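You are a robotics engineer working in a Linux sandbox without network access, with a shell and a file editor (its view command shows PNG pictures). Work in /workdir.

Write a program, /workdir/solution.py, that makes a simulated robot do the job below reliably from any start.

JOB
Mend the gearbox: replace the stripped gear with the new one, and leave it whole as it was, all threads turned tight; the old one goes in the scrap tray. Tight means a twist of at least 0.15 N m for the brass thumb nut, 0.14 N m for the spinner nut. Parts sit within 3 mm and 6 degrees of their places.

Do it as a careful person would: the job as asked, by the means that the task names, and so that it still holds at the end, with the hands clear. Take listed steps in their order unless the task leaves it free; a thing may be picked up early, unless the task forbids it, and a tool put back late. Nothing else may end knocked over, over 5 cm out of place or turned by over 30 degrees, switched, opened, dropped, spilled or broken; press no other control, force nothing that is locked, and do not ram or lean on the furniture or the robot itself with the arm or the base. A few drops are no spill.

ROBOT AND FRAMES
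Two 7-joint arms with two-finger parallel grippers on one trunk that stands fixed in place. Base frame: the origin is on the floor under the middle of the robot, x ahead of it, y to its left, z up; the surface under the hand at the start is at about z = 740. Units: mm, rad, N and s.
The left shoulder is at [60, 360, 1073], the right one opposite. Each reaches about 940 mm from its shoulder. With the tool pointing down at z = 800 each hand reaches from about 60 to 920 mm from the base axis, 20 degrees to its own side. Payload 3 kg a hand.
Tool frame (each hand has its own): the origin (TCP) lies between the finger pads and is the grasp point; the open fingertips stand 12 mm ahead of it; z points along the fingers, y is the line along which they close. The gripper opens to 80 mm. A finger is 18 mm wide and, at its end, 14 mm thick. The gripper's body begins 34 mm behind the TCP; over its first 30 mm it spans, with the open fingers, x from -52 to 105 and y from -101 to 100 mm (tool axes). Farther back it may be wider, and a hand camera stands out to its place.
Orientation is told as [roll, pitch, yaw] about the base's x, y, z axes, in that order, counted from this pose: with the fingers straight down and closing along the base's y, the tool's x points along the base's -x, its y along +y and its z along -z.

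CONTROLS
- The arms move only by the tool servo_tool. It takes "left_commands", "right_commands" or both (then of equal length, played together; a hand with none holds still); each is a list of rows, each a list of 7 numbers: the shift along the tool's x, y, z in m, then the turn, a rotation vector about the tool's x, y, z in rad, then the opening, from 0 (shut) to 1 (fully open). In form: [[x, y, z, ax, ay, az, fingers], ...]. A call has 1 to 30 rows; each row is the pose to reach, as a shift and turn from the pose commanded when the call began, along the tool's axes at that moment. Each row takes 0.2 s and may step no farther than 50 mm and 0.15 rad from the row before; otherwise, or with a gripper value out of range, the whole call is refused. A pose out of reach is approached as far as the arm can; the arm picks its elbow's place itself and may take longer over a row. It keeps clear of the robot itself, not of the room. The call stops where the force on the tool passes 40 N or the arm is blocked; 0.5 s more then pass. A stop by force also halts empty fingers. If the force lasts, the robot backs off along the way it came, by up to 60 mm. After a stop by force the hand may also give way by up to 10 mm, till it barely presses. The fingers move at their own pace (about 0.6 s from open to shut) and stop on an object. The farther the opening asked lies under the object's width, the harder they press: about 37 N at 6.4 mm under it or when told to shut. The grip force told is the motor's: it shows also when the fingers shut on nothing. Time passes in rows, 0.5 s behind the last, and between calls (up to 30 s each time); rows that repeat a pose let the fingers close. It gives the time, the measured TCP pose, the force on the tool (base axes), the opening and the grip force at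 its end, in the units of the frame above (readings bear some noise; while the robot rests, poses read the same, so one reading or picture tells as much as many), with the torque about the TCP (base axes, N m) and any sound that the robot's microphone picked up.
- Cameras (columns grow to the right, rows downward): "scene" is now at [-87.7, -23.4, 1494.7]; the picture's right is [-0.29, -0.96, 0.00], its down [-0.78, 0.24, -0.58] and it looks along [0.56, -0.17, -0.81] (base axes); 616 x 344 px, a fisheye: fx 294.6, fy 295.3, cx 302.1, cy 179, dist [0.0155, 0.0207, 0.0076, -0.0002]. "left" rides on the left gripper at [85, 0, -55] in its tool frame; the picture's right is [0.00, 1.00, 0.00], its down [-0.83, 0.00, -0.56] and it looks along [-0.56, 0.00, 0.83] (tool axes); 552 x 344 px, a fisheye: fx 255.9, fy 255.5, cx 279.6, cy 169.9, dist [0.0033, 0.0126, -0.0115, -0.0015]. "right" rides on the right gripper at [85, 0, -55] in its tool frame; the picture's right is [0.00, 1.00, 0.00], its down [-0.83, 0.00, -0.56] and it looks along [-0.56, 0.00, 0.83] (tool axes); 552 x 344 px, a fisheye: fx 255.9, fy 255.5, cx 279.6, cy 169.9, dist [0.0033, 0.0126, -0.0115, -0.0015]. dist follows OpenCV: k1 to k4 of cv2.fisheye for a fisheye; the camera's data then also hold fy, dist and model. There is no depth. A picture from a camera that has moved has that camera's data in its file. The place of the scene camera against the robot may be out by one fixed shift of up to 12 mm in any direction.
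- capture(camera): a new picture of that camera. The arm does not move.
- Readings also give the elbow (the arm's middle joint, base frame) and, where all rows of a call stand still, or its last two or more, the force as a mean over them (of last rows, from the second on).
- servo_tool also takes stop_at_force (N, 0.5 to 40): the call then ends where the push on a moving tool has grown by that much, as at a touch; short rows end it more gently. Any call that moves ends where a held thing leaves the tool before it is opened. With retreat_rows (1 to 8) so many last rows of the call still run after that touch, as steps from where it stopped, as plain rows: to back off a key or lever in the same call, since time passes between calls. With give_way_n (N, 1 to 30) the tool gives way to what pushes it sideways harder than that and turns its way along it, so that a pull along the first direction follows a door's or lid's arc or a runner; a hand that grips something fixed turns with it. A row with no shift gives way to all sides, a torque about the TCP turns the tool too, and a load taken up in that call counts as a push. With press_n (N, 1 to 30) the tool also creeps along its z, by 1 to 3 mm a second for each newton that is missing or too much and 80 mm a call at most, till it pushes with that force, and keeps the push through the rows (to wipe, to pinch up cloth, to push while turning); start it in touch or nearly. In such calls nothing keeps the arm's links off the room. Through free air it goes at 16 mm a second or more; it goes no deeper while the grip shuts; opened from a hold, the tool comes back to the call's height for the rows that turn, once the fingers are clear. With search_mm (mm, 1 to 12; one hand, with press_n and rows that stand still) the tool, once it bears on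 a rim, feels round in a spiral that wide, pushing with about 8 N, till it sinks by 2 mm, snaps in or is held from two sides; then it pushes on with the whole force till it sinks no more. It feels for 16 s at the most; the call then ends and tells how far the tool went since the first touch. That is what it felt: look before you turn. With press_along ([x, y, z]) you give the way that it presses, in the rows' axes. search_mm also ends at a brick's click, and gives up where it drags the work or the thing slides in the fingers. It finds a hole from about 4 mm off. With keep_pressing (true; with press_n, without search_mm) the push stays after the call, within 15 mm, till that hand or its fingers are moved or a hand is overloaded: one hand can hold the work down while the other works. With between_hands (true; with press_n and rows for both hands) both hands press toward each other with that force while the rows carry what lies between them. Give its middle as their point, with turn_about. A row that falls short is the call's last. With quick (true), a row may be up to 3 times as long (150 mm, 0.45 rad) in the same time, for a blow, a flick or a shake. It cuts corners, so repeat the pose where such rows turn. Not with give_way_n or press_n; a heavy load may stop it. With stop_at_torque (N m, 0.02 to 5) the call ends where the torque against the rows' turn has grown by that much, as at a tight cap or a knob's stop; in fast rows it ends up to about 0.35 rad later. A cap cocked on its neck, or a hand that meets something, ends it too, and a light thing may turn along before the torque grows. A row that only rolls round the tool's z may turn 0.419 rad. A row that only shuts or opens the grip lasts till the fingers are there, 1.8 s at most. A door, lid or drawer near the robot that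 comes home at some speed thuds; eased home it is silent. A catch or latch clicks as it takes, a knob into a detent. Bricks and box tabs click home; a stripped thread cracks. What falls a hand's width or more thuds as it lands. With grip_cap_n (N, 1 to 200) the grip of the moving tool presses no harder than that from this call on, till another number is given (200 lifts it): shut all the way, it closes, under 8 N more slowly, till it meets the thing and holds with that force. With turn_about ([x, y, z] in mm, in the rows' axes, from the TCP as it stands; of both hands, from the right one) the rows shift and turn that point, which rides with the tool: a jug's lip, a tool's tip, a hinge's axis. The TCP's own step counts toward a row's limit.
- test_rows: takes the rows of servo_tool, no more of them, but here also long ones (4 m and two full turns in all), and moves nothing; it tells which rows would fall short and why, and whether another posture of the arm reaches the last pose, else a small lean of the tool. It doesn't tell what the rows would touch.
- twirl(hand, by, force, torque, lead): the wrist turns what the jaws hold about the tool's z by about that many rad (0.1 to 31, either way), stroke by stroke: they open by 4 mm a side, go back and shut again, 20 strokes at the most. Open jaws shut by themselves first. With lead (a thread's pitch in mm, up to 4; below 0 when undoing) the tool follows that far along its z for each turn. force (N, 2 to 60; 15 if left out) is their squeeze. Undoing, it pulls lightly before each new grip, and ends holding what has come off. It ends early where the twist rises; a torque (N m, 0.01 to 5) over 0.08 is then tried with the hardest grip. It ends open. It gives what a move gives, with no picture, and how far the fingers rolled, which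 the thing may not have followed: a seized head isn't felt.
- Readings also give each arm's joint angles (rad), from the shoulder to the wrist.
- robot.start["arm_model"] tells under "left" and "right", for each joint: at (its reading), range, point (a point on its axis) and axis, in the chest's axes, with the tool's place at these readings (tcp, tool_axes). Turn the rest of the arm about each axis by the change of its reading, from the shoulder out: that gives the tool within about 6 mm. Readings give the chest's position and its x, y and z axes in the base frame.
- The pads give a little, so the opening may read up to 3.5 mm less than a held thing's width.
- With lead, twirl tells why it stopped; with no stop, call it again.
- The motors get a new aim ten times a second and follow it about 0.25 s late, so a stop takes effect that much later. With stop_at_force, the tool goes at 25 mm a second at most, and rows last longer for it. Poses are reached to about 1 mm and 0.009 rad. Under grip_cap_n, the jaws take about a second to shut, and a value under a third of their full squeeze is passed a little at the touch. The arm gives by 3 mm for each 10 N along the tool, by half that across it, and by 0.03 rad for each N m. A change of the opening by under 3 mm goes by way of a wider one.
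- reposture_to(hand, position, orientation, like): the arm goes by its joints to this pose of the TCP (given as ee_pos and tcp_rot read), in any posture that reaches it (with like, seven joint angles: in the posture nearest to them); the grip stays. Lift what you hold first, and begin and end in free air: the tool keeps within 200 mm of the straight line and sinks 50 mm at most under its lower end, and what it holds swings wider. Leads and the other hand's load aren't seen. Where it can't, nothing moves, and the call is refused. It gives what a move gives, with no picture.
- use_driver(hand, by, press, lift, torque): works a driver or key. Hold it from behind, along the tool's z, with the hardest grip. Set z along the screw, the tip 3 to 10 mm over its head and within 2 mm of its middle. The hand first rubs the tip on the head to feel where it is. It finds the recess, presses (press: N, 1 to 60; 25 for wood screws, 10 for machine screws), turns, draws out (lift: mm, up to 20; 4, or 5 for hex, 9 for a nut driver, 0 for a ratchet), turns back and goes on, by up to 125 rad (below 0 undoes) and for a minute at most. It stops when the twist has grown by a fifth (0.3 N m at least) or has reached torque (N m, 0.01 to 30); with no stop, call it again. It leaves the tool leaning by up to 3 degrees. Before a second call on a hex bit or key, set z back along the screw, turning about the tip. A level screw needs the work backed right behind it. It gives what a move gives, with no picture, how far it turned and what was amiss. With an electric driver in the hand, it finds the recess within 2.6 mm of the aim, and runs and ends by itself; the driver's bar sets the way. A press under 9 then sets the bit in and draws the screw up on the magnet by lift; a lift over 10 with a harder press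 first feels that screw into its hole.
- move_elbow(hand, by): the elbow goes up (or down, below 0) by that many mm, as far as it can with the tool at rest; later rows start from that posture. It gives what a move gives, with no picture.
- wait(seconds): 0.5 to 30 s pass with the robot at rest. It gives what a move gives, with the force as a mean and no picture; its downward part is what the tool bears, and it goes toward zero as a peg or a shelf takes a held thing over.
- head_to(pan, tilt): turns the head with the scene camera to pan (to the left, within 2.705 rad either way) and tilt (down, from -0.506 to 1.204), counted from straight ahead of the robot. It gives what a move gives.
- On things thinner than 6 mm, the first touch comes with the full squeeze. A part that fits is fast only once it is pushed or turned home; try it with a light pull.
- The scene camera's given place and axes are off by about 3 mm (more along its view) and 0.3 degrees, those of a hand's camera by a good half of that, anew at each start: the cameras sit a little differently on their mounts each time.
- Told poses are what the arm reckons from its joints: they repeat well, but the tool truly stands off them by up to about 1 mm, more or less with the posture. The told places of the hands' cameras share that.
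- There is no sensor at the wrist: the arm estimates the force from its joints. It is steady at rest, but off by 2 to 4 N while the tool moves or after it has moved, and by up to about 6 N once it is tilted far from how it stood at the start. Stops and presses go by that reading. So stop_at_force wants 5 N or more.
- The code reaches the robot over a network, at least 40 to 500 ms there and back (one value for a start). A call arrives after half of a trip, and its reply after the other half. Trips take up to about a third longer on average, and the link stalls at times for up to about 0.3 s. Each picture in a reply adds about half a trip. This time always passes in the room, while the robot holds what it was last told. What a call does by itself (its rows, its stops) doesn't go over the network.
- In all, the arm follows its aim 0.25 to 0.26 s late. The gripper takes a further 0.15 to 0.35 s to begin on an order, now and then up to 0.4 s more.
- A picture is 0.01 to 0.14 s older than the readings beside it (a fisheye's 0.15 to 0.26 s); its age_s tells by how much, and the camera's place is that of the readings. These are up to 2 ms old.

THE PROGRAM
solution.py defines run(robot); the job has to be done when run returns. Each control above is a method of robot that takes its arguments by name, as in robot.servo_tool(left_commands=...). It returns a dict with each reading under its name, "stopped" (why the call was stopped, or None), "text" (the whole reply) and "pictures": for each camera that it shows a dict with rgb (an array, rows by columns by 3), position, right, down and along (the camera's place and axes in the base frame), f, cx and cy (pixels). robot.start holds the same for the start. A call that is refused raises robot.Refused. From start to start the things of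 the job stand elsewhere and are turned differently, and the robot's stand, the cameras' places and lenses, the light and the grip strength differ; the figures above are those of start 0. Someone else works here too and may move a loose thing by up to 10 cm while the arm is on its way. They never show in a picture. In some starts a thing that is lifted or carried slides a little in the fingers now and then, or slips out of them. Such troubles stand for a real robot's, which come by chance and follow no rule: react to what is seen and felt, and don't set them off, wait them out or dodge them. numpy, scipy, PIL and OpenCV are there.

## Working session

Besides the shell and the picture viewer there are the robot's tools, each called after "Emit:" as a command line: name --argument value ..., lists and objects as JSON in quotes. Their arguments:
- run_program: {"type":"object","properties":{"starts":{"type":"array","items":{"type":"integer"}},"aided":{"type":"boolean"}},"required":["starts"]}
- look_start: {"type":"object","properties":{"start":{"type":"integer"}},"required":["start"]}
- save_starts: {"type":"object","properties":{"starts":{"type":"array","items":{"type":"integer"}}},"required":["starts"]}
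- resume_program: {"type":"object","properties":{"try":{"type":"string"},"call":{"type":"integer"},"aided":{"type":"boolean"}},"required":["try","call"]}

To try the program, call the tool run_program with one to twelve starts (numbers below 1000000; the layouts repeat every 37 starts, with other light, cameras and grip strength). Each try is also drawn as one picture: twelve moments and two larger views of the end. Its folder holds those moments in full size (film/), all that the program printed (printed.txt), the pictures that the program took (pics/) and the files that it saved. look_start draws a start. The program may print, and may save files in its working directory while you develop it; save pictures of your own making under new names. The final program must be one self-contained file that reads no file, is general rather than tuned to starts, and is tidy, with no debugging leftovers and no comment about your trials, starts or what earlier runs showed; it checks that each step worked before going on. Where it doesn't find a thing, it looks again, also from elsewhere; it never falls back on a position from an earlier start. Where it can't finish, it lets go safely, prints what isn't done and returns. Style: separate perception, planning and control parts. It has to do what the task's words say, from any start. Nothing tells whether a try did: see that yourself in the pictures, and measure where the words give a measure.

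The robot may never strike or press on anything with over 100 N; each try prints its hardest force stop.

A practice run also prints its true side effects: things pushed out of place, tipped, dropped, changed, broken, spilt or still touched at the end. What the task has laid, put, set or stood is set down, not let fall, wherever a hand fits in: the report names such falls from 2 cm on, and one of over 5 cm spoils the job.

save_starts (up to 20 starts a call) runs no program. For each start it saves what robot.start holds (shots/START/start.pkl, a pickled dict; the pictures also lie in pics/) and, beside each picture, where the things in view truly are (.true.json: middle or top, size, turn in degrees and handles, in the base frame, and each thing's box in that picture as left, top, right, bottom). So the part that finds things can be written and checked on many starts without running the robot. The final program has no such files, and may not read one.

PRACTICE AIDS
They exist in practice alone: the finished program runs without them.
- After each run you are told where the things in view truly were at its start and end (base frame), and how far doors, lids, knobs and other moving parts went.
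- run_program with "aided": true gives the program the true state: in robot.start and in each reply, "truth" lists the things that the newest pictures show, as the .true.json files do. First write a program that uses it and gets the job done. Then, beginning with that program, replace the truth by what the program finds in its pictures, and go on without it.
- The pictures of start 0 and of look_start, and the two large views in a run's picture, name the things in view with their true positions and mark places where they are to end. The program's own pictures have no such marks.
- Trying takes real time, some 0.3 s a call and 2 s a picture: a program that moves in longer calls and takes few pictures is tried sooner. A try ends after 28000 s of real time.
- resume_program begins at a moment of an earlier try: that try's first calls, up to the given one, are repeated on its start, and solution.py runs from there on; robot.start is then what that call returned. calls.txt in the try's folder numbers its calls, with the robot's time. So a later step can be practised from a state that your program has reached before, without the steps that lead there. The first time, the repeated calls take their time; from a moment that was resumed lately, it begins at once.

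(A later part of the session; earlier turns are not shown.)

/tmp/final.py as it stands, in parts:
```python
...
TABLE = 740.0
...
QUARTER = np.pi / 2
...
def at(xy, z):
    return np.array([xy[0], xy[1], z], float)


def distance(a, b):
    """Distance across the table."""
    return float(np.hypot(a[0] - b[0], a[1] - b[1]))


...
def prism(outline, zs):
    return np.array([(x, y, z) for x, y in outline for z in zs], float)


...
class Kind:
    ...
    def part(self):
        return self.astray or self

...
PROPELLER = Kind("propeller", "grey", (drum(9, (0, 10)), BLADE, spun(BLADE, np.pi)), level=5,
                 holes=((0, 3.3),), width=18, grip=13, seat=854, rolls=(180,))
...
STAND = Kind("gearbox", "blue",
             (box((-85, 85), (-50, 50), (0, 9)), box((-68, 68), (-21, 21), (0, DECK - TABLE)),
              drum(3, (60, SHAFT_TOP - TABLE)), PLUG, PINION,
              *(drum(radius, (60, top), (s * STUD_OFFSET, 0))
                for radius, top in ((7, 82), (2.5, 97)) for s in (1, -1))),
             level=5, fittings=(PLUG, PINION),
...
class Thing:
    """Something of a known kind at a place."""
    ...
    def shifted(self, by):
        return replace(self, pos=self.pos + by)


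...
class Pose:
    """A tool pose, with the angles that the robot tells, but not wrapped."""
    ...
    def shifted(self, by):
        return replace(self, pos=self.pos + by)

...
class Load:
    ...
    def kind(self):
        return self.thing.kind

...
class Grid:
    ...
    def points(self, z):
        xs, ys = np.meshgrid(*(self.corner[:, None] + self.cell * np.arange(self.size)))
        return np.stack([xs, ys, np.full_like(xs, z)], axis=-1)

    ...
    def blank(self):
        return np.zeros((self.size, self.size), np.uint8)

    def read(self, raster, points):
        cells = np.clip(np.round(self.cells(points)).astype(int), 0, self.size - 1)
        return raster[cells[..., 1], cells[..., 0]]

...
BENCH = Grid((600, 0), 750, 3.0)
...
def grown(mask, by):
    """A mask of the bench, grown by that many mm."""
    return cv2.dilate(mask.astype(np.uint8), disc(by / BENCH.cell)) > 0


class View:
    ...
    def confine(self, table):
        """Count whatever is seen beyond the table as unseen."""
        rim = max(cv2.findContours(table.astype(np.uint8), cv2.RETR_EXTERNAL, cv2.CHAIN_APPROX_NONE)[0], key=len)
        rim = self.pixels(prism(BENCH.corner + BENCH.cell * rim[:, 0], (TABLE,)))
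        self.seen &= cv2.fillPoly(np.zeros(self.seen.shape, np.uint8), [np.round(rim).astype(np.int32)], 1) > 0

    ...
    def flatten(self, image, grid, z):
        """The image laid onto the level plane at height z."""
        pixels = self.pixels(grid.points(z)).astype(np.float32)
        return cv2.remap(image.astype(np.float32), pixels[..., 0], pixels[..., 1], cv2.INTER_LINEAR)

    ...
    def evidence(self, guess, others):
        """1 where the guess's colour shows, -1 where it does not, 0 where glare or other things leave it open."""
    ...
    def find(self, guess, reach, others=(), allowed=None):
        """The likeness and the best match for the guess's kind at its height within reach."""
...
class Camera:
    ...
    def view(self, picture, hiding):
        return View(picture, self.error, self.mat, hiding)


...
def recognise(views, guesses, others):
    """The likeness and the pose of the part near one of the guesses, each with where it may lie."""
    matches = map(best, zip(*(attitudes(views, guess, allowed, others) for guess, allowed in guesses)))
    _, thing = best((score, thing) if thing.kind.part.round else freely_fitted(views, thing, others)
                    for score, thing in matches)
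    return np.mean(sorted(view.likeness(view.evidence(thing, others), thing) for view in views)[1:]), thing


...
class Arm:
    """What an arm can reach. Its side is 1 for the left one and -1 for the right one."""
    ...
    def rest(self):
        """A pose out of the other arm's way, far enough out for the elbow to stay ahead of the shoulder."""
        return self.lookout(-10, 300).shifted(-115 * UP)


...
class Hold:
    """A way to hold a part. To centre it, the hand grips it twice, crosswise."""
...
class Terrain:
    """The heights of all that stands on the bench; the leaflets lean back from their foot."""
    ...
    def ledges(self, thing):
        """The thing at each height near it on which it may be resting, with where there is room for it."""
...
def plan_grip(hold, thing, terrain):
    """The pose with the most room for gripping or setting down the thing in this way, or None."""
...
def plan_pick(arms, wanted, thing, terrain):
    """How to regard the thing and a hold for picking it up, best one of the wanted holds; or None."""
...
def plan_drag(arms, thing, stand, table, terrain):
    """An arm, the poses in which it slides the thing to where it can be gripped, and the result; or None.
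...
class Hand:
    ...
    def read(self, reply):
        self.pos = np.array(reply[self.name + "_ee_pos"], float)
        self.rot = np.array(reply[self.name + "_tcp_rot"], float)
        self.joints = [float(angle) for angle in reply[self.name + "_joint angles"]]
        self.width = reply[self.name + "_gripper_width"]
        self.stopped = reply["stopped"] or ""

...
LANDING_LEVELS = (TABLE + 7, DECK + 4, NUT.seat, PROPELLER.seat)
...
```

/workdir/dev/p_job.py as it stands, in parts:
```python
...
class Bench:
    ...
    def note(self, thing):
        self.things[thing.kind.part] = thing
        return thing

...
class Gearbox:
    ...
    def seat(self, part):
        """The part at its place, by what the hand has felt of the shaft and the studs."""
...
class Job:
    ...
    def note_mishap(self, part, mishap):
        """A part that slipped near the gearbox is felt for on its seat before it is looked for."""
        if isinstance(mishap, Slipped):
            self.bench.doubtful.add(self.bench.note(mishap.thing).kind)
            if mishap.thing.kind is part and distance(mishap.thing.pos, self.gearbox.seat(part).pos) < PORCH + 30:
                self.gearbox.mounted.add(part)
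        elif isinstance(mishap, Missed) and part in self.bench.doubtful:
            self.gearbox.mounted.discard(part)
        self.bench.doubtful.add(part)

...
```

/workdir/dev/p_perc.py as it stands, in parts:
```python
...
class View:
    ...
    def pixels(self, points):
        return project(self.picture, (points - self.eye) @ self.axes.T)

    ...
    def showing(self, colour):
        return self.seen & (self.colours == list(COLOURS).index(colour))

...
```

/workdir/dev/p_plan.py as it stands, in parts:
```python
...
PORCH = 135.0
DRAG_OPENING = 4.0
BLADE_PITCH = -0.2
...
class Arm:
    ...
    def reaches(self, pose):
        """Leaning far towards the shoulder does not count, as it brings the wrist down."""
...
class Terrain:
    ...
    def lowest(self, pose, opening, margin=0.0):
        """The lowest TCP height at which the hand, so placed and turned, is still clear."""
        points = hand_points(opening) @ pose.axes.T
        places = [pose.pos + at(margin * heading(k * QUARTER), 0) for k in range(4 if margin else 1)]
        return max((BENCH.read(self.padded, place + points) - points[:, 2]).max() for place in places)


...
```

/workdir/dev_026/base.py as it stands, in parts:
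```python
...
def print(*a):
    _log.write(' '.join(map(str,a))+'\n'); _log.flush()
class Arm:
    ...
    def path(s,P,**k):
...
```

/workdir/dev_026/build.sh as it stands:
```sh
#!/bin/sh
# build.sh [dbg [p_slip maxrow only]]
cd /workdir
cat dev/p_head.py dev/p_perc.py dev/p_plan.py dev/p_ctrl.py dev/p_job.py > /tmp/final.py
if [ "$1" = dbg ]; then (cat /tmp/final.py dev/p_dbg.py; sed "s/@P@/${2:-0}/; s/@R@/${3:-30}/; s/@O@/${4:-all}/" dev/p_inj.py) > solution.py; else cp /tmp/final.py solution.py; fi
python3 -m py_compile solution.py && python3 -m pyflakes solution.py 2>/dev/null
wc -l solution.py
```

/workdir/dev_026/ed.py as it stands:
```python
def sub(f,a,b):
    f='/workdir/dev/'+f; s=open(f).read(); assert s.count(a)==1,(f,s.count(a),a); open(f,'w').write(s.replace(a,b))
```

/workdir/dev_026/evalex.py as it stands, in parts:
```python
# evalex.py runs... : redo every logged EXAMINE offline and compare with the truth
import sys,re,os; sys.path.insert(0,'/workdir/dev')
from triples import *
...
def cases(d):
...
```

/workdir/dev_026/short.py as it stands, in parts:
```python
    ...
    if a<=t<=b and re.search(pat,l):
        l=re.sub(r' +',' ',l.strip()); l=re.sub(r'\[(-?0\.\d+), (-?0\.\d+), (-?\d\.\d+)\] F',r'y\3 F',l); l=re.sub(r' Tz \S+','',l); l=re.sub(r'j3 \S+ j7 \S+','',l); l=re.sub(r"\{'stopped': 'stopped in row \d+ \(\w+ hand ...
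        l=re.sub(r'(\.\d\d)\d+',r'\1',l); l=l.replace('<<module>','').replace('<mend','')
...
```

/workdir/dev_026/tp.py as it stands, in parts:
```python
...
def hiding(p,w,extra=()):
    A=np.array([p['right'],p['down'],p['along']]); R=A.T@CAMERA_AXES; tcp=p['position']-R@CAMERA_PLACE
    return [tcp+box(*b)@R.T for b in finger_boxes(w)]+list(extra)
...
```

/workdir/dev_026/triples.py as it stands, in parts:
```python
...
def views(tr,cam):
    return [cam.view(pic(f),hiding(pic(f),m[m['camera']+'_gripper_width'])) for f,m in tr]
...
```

```bash
cd /workdir && cat > /tmp/t116.py <<'E'
import sys; sys.path.insert(0,'/workdir/dev')
from evalex import *
d='runs/029_start116'
C=list(cases(d)); i,l,part,g,me,rest,tr,cam=C[7]
terrain=Terrain(rest,BENCH.blank()); others=[t for t in rest if t.kind.width or t.kind is STAND]
table=(BENCH.points(0)[...,0]>520)&(BENCH.points(0)[...,0]<895)
for n in (528,543,545,553,557):
    p=pic(f'{d}/pics/{n}_left'); v=cam.view(p,hiding(p,80)); v.confine(table)
    out=[]
    for z in LANDING_LEVELS:
        guess=Thing(part,at((723,144),z)); showing=v.flatten(v.evidence(guess,others)>0,BENCH,z+part.level)>0
        allowed=table&grown(showing,9)&grown(np.abs(terrain.heights-z)<12,12)
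        lk,th=v.find(guess,260,others,allowed); out.append('%.2f %s'%(lk,th.pos.round()))
    print(n,out)
guess=Thing(part,np.array([722,143,747.])); V=views(tr,cam)
for v in V: v.confine(table)
lk,th=recognise(V,[*terrain.ledges(guess)],others); print(lk,th.pos,th.kind.lean)
L,R=Arm(1,(60,360,1073)),Arm(-1,(60,-360,1073))
pick=plan_pick([L,R],[Hold(L,centred=True)],th,terrain); print(pick and (pick[1], plan_grip(pick[1],pick[0],terrain)))
dr=plan_drag([L,R],th,rest[0],table,terrain); print(dr and (dr[0],dr[1][0],dr[2].pos))
E
python3 /tmp/t116.py; ls -d runs/029_start11[2468] runs/029_start135 runs/029_start88 runs/020_start22 runs/019_start16 | xargs -P 2 -n 1 sh -c 'timeout 250 python3 dev/evalex.py $0 2>/dev/null' | grep "thumb nut" > /tmp/ex_after.txt; for r in real false; do echo "$r: $(grep "nut $r" /tmp/ex_after.txt | sed -E 's/.*lk ([-0-9.]+).*/\1/' | sort -n | tr '\n' ' ')"; done
```

```text
528 ['0.89 [723. 142. 747.]', '0.40 [705. 158. 811.]', '0.00 [723. 144. 830.]', '0.00 [723. 144. 854.]']
543 ['0.00 [722. 150. 747.]', '0.00 [737. 159. 811.]', '0.00 [747. 178. 830.]', '0.00 [723. 144. 854.]']
545 ['0.68 [723. 143. 747.]', '0.52 [731. 155. 811.]', '0.41 [719. 158. 830.]', '0.00 [723. 144. 854.]']
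553 ['0.78 [724. 141. 747.]', '0.00 [723. 144. 811.]', '0.00 [723. 144. 830.]', '0.00 [723. 144. 854.]']
557 ['0.85 [723. 144. 747.]', '0.43 [709. 119. 811.]', '0.34 [712. 122. 830.]', '0.00 [723. 144. 854.]']
0.8198280334472656 [718.4 143.  749. ] 1.5707963267948966
None
(Arm(side=1, shoulder=(60, 360, 1073)), Pose(pos=array([705.33, 145.93, 785.82]), yaw=-0.2617993877991496, pitch=np.float64(-0.24434609527920614), roll=0.0), array([678.4, 143. , 740. ]))
real: 0.00 0.00 0.75 0.77 0.77 0.77 0.79 0.79 0.79 0.80 0.81 0.81 0.81 0.82 0.82 0.82 0.82 0.82 0.83 0.83 0.83 0.83 0.83 0.83 0.84 0.84 0.84 0.84 0.85 0.85 0.85 0.85 0.86 0.86 0.87 0.87 0.87 0.93 0.95 0.98 
false: 0.00 0.22 0.25 0.27 0.38 0.47 
```

```bash
cd /workdir && grep -n "twirl" -B7 runs/029_start120/log.txt | sed -E 's/ +/ /g; s/F \[[^]]*\]//; s/j3 \S+ j7 \S+//' | cut -c1-330 | tail -28
```

```text
402- 895.5 #384 grip<screw_home<attach l [749.9 154.6 845.4] [-0.002, -0.002, 1.211]  Tz 0.02 w 21.8 g36  {nut [ 0.1 1.4 -7.4] y-130 t0} 
403- 898.6 #385 screw_home<attach<fit l [750.4 154.7 845.1] [-0.007, 0.002, 2.992]  Tz -0.05 w 21.6 g37  {nut [-0.4 1.3 -8.1] y-25 t0} 
404- 903.5 #386 grip<screw_home<attach l [749.9 154.3 845.2] [0.005, 0.002, 1.213]  Tz 0.08 w 22.0 g37  {nut [ 0.1 1.7 -8.2] y-25 t0} 
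405- 906.6 #387 screw_home<attach<fit l [749.9 154.9 846.2] [-0.002, 0.005, 2.995]  Tz 0.23 w 22.0 g37  {nut [ 0.1 1.1 -9.2] y-161 t0} 
406- 911.5 #388 grip<screw_home<attach l [749.7 154. 844.6] [0.002, 0.002, 1.208]  Tz -0.02 w 21.8 g37  {nut [ 0.3 2. -7.6] y-161 t0} 
407- 914.6 #389 screw_home<attach<fit l [749.7 154.9 845.6] [-0.002, 0.003, 2.995]  Tz 0.28 w 22.0 g37  {nut [ 0.3 1.1 -8.6] y-163 t0} 
408- 918.5 #390 grip<screw_home<attach l [750.4 153.9 844.3] [0.0, 0.005, -1.04]  Tz -0.11 w 21.8 g37  {nut [-0.4 2.1 -7.3] y-163 t0} 
409: 931.0 #391 twirl<screw_home<attach l [750.4 153.9 844.2] [-0.002, 0.002, -1.042]  Tz 0.0 w 34.8 g0  {'stopped': 'the twist at the wrist rose to the torque asked for', 'strokes': 2}
--
450- 1036.9 #431 grip<screw_home<attach l [749.9 43.3 845.7] [-0.002, 0.002, 1.071]  Tz -0.05 w 22.2 g37  {nut [ 0.1 0.7 -7.7] y150 t0} 
451- 1040.0 #432 screw_home<attach<fit l [749.4 43. 845.3] [-0.002, -0.002, 2.85]  Tz 0.08 w 22.0 g37  {nut [ 0.6 1. -8.3] y-108 t0} 
452- 1044.8 #433 grip<screw_home<attach l [750. 43. 845.5] [0.004, 0.002, 1.07]  Tz -0.02 w 21.6 g38  {nut [ 0. 1. -8.5] y-108 t0} 
453- 1047.8 #434 screw_home<attach<fit l [749.7 43. 846.4] [0.0, -0.002, 2.862]  Tz 0.2 w 21.6 g37  {nut [ 0.3 1. -9.4] y122 t0} 
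454- 1052.5 #435 grip<screw_home<attach l [749.9 43.3 844.8] [0.0, 0.002, 1.077]  Tz -0.05 w 22.2 g37  {nut [ 0.1 0.7 -7.8] y122 t0} 
455- 1055.6 #436 screw_home<attach<fit l [749.9 42.9 845.5] [0.002, -0.003, 2.86]  Tz 0.27 w 21.6 g37  {nut [ 0.1 1.1 -8.5] y122 t0} 
456- 1059.7 #437 grip<screw_home<attach l [749.5 43.3 844.9] [0.0, 0.006, -1.183]  Tz 0.07 w 21.8 g37  {nut [ 0.5 0.7 -7.9] y122 t0} 
457: 1072.1 #438 twirl<screw_home<attach l [749.5 43.3 844.9] [0.0, -0.002, -1.271]  Tz 0.0 w 34.8 g0  {'stopped': 'the twist at the wrist rose to the torque asked for', 'fingers rolled': 0.035, 'strokes': 2}
--
520- 1221.4 #499 grip<screw_home<attach l [749.9 98.8 880.4] [0.0, 0.002, 1.142]  Tz 0.04 w 26.0 g37  {propelle [ 0.1 0.2 -21.4] y-90 t0} {spinner [0.1 1.2 0.6] y156 t0} 
521- 1225.3 #500 screw_home<attach<fit l [749.7 98.8 879.7] [-0.002, 0.002, 2.924]  Tz -0.17 w 26.0 g37  {propelle [ 0.3 0.2 -20.7] y-90 t0} {spinner [0.3 1.2 1.3] y-102 t0} 
522- 1231.0 #501 grip<screw_home<attach l [749.9 99. 879.4] [-0.005, 0.0, 1.138]  Tz 0.07 w 25.6 g38  {propelle [ 0.1 0. -20.4] y-90 t0} {spinner [0.1 1. 1.6] y-102 t0} 
523- 1234.0 #502 screw_home<attach<fit l [749.9 98.8 880. ] [0.0, 0.0, 2.929]  Tz 0.25 w 25.8 g37  {propelle [ 0.1 0.2 -21. ] y-90 t0} {spinner [0.1 1.2 0. ] y160 t0} 
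524- 1238.7 #503 grip<screw_home<attach l [749.9 99.1 877.8] [0.002, 0.0, 1.143]  Tz 0.02 w 26.0 g37  {propelle [ 0.1 -0.1 -18.8] y-90 t0} {spinner [0.1 0.9 2.2] y160 t0} 
525- 1241.8 #504 screw_home<attach<fit l [750. 98.8 878.9] [0.002, -0.002, 2.93]  Tz 0.24 w 25.8 g36  {propelle [ 0. 0.2 -19.9] y-90 t0} {spinner [0. 1.2 1.1] y160 t0} 
526- 1245.5 #505 grip<screw_home<attach l [750. 98.5 878.1] [-0.002, -0.002, -1.108]  Tz -0.05 w 25.6 g37  {propelle [ 0. 0.5 -19.1] y-90 t0} {spinner [0. 1.5 1.9] y160 t0} 
527: 1258.4 #506 twirl<screw_home<attach l [750. 98.6 877.9] [0.0, -0.002, -1.141]  Tz 0.01 w 40.8 g0  {'stopped': 'the twist at the wrist rose to the torque asked for', 'fingers rolled': 0.017, 'strokes': 2}
```

```bash
cd /workdir && python3 dev/falls.py 2>&1 | sed -n 1,17p | cut -c1-420; awk 'length>112 {print FILENAME": "FNR": "length}' dev/p_head.py dev/p_perc.py dev/p_plan.py dev/p_ctrl.py dev/p_job.py
```

```text
thumb 95 floor 4 real 15
   029_start129 inj [723 195 859] [-3170   417    12] 90
   023_start5 real [615  98 810] [-547 -813   12] 90
   029_start118 inj [624 355 773] [-527  799   12] 90
   029_start118 inj [622 416 803] [-525  738   12] 90
   029_start135 inj [624 525 773] [   3 -429  747] 0
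   029_start116 inj [623 425 770] [ -15 -328  747] 0
   029_start88 inj [750 206 859] [-128  270  800] 0
   029_start118 inj [751  94 859] [-129  260  800] 0
   020_start19 inj [750  43 859] [-124  259  799] 0
   015_start23 real [696 480 928] [  62 -137  747] 0
   019_start3 inj [750 156 859] [-138  -43  747] 0
   029_start94 real [621 329 802] [  -8 -132  747] 0
   018_start26 real [663 150 806] [  4 127 747] 0
   018_start5 real [620 219 802] [  -5 -122  747] 0
   dists [0, 0, 0, 0, 1, 1, 1, 1, 1, 1, 1, 1, 1, 1, 1, 1, 1, 1, 1, 1, 1, 1, 1, 1, 1, 2, 2, 2, 2, 2, 3, 3, 3, 3, 3, 4, 4, 4, 5, 6, 6, 7, 8, 8, 8, 8, 9, 9, 9, 10, 10, 11, 11, 11, 12, 13, 14, 14, 15, 16, 16, 16, 17, 17, 20, 22, 25, 25, 32, 32, 32, 50, 50, 53, 60, 67, 84, 113, 118, 119, 120, 122, 127, 132, 144, 150, 287, 290, 298, 328, 429, 905, 957, 979, 3197]
spinner 41 floor 0 real 3
dev/p_perc.py: 162: 113
dev/p_perc.py: 178: 114
dev/p_plan.py: 243: 113
dev/p_plan.py: 322: 115
dev/p_plan.py: 325: 113
dev/p_plan.py: 327: 117
dev/p_job.py: 376: 114
dev/p_job.py: 483: 117
dev/p_job.py: 512: 117
```

```bash
cd /workdir && cat > /tmp/f2.py <<'E'
exec(open('/workdir/dev/falls.py').read().split("for k in ('thumb'")[0])
for r in rows:
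    if r[2]=='real' and r[0] in('thumb','spinner'): print(*r)
E
python3 /tmp/f2.py; grep -h -B2 "left the tool" runs/0[12]*/log.txt | grep -E "left the tool" | sed -E 's/ +/ /g' | sed -E "s/^ ?([0-9.]+) #[0-9]+ (\S+) . (\[[^]]*\]).*stopped in row ([0-9]+).*/\2 \3 row \4/" | grep -v check_load | awk '{print $1, $NF}' | sort | uniq -c | sort -k2,2 -k3n | awk '{a[$2]=a[$2]" "$3"x"$1} END {for (k in a) print k, a[k]}'
```

```text
thumb 015_start13 real [678 306 794] [  0   1 756] 0
thumb 015_start23 real [696 480 928] [  62 -137  747] 0
thumb 018_start13 real [664 102 804] [-42 -28 747] 180
thumb 018_start26 real [663 150 806] [  4 127 747] 0
thumb 018_start5 real [620 219 802] [  -5 -122  747] 0
spinner 019_start11 real [623 465 794] [  1   0 765] 0
spinner 019_start14 real [625 416 795] [  2   0 765] 0
spinner 020_start11 real [626 465 794] [  0  -3 765] 0
thumb 020_start22 real [612 250 832] [-10  23 747] 180
thumb 020_start22 real [576 331 803] [-16 -83 747] 180
thumb 020_start7 real [623 475 775] [ -6   6 756] 0
thumb 022_start3 real [614  97 804] [ -3   0 747] 0
thumb 023_start3 real [616  96 820] [ 55  26 747] 0
thumb 023_start3 real [616  99 814] [-20  -2 747] 0
thumb 023_start5 real [615  98 810] [-547 -813   12] 90
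thumb 023_start6 real [624 356 929] [  2 -11 756] 0
thumb 029_start126 real [621 489 804] [  4 -32 756] 0
thumb 029_start94 real [621 329 802] [  -8 -132  747] 0
grip<close_on<detach  1x1
feel_down<lower<lay_on  2x1
feel_down<set_down<take  4x1
936.9  toolx1
feel_down<lower<set_down  2x1
709.4  toolx1
fly<rise<travel  2x1 3x1
carry<hover<lay_on  1x1 3x3 5x1 7x1 8x2 9x1 10x2 11x2 12x1 13x1 15x1 17x1 21x1
643.8  toolx1
travel<free_place<put_away  4x1
fly<travel<put_away  9x1
detach<take<strip  8x1
carry<hover<set_down  7x1 8x2 27x1
carry<start_thread<attach  8x1 16x1
1013.2  toolx1
travel<free_place<make_room  6x1
carry<slide_on<attach  7x6 8x4 9x1 12x2 16x1 18x1 20x1
```

```bash
cd /workdir && awk 'length>112 {print FILENAME": "FNR": "$0}' dev/p_head.py dev/p_perc.py dev/p_plan.py dev/p_ctrl.py dev/p_job.py; sh dev/build.sh; python3 - <<'E'
import re
s=open('/workdir/solution.py').read()
names=set(re.findall(r'^\s*def (\w+)',s,re.M))|set(re.findall(r'^([A-Z_]+)(?:, [A-Z_]+)* =',s,re.M))|set(re.findall(r'^class (\w+)',s,re.M))
print([n for n in names if len(re.findall(r'\b'+n+r'\b',s))<2])
E
```

```text
dev/p_perc.py: 162:         rim = max(cv2.findContours(table.astype(np.uint8), cv2.RETR_EXTERNAL, cv2.CHAIN_APPROX_NONE)[0], key=len)
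dev/p_perc.py: 178:         """1 where the guess's colour shows, -1 where it does not, 0 where glare or other things leave it open."""
dev/p_plan.py: 243:             if all(arm.reaches(pose) and terrain.lowest(pose, DRAG_OPENING) < pose.pos[2] + 1 for pose in poses):
dev/p_plan.py: 322:     """Where the arm shows the propeller to the other one, and that one's poses to a blade and through the turn."""
dev/p_plan.py: 325:     blade = Pose(showing.pos + (0, -80 * side, PROPELLER.level - PROPELLER.grip), 0, BLADE_PITCH, side * QUARTER)
dev/p_plan.py: 327:     return showing, [ready.shifted((-60, -100 * side, 120)), ready, blade], replace(blade, pitch=BLADE_PITCH + np.pi)
dev/p_job.py: 376:             if mishap.thing.kind is part and distance(mishap.thing.pos, self.gearbox.seat(part).pos) < PORCH + 30:
dev/p_job.py: 483:                  and distance(other.pos, thing.pos) < reach and plan_pick(self.arms, [], other, bench.terrain(part))]
dev/p_job.py: 512:         if hand.aim.pitch == pose.pitch and abs(hand.aim.yaw - pose.yaw) < 0.2 and distance(hand.pos, pose.pos) < 30:
1869 solution.py
['run']
```

```bash
cd /workdir && python3 - <<'E'
import sys
sys.path.insert(0,'/workdir/dev')
from ed import sub
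sub('p_perc.py','''        rim = max(cv2.findContours(table.astype(np.uint8), cv2.RETR_EXTERNAL, cv2.CHAIN_APPROX_NONE)[0], key=len)
        rim = self.pixels(prism(BENCH.corner + BENCH.cell * rim[:, 0], (TABLE,)))
''','''        rims, _ = cv2.findContours(table.astype(np.uint8), cv2.RETR_EXTERNAL, cv2.CHAIN_APPROX_NONE)
        rim = self.pixels(prism(BENCH.corner + BENCH.cell * max(rims, key=len)[:, 0], (TABLE,)))
''')
sub('p_perc.py','"""1 where the guess\'s colour shows, -1 where it does not, 0 where glare or other things leave it open."""','"""1 where the guess\'s colour shows, -1 where not, 0 where glare or other things leave it open."""')
sub('p_plan.py','''            if all(arm.reaches(pose) and terrain.lowest(pose, DRAG_OPENING) < pose.pos[2] + 1 for pose in poses):
''','''            if all(arm.reaches(pose) and terrain.lowest(pose, DRAG_OPENING) < pose.pos[2] + 1
                   for pose in poses):
''')
sub('p_plan.py','''    """Where the arm shows the propeller to the other one, and that one's poses to a blade and through the turn."""
''','''    """Where the arm shows the propeller, the other hand's way to a blade, and its pose after the turn."""
''')
sub('p_plan.py','''    blade = Pose(showing.pos + (0, -80 * side, PROPELLER.level - PROPELLER.grip), 0, BLADE_PITCH, side * QUARTER)
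    ready = blade.shifted((0, -70 * side, 0))
    return showing, [ready.shifted((-60, -100 * side, 120)), ready, blade], replace(blade, pitch=BLADE_PITCH + np.pi)
''','''    tip = showing.pos + (0, -80 * side, PROPELLER.level - PROPELLER.grip)
    blade = Pose(tip, 0, BLADE_PITCH, side * QUARTER)
    ready = blade.shifted((0, -70 * side, 0))
    approach = [ready.shifted((-60, -100 * side, 120)), ready, blade]
    return showing, approach, replace(blade, pitch=BLADE_PITCH + np.pi)
''')
sub('p_job.py','''            self.bench.doubtful.add(self.bench.note(mishap.thing).kind)
            if mishap.thing.kind is part and distance(mishap.thing.pos, self.gearbox.seat(part).pos) < PORCH + 30:
''','''            fallen = self.bench.note(mishap.thing)
            self.bench.doubtful.add(fallen.kind)
            if fallen.kind is part and distance(fallen.pos, self.gearbox.seat(part).pos) < PORCH + 30:
''')
sub('p_job.py','''                 and distance(other.pos, thing.pos) < reach and plan_pick(self.arms, [], other, bench.terrain(part))]
''','''                 and distance(other.pos, thing.pos) < reach
                 and plan_pick(self.arms, [], other, bench.terrain(part))]
''')
sub('p_job.py','''        if hand.aim.pitch == pose.pitch and abs(hand.aim.yaw - pose.yaw) < 0.2 and distance(hand.pos, pose.pos) < 30:
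''','''        is_lined_up = hand.aim.pitch == pose.pitch and abs(hand.aim.yaw - pose.yaw) < 0.2
        if is_lined_up and distance(hand.pos, pose.pos) < 30:
''')
E
sh dev/build.sh dbg 0.35 26
```

```text
1971 solution.py
```

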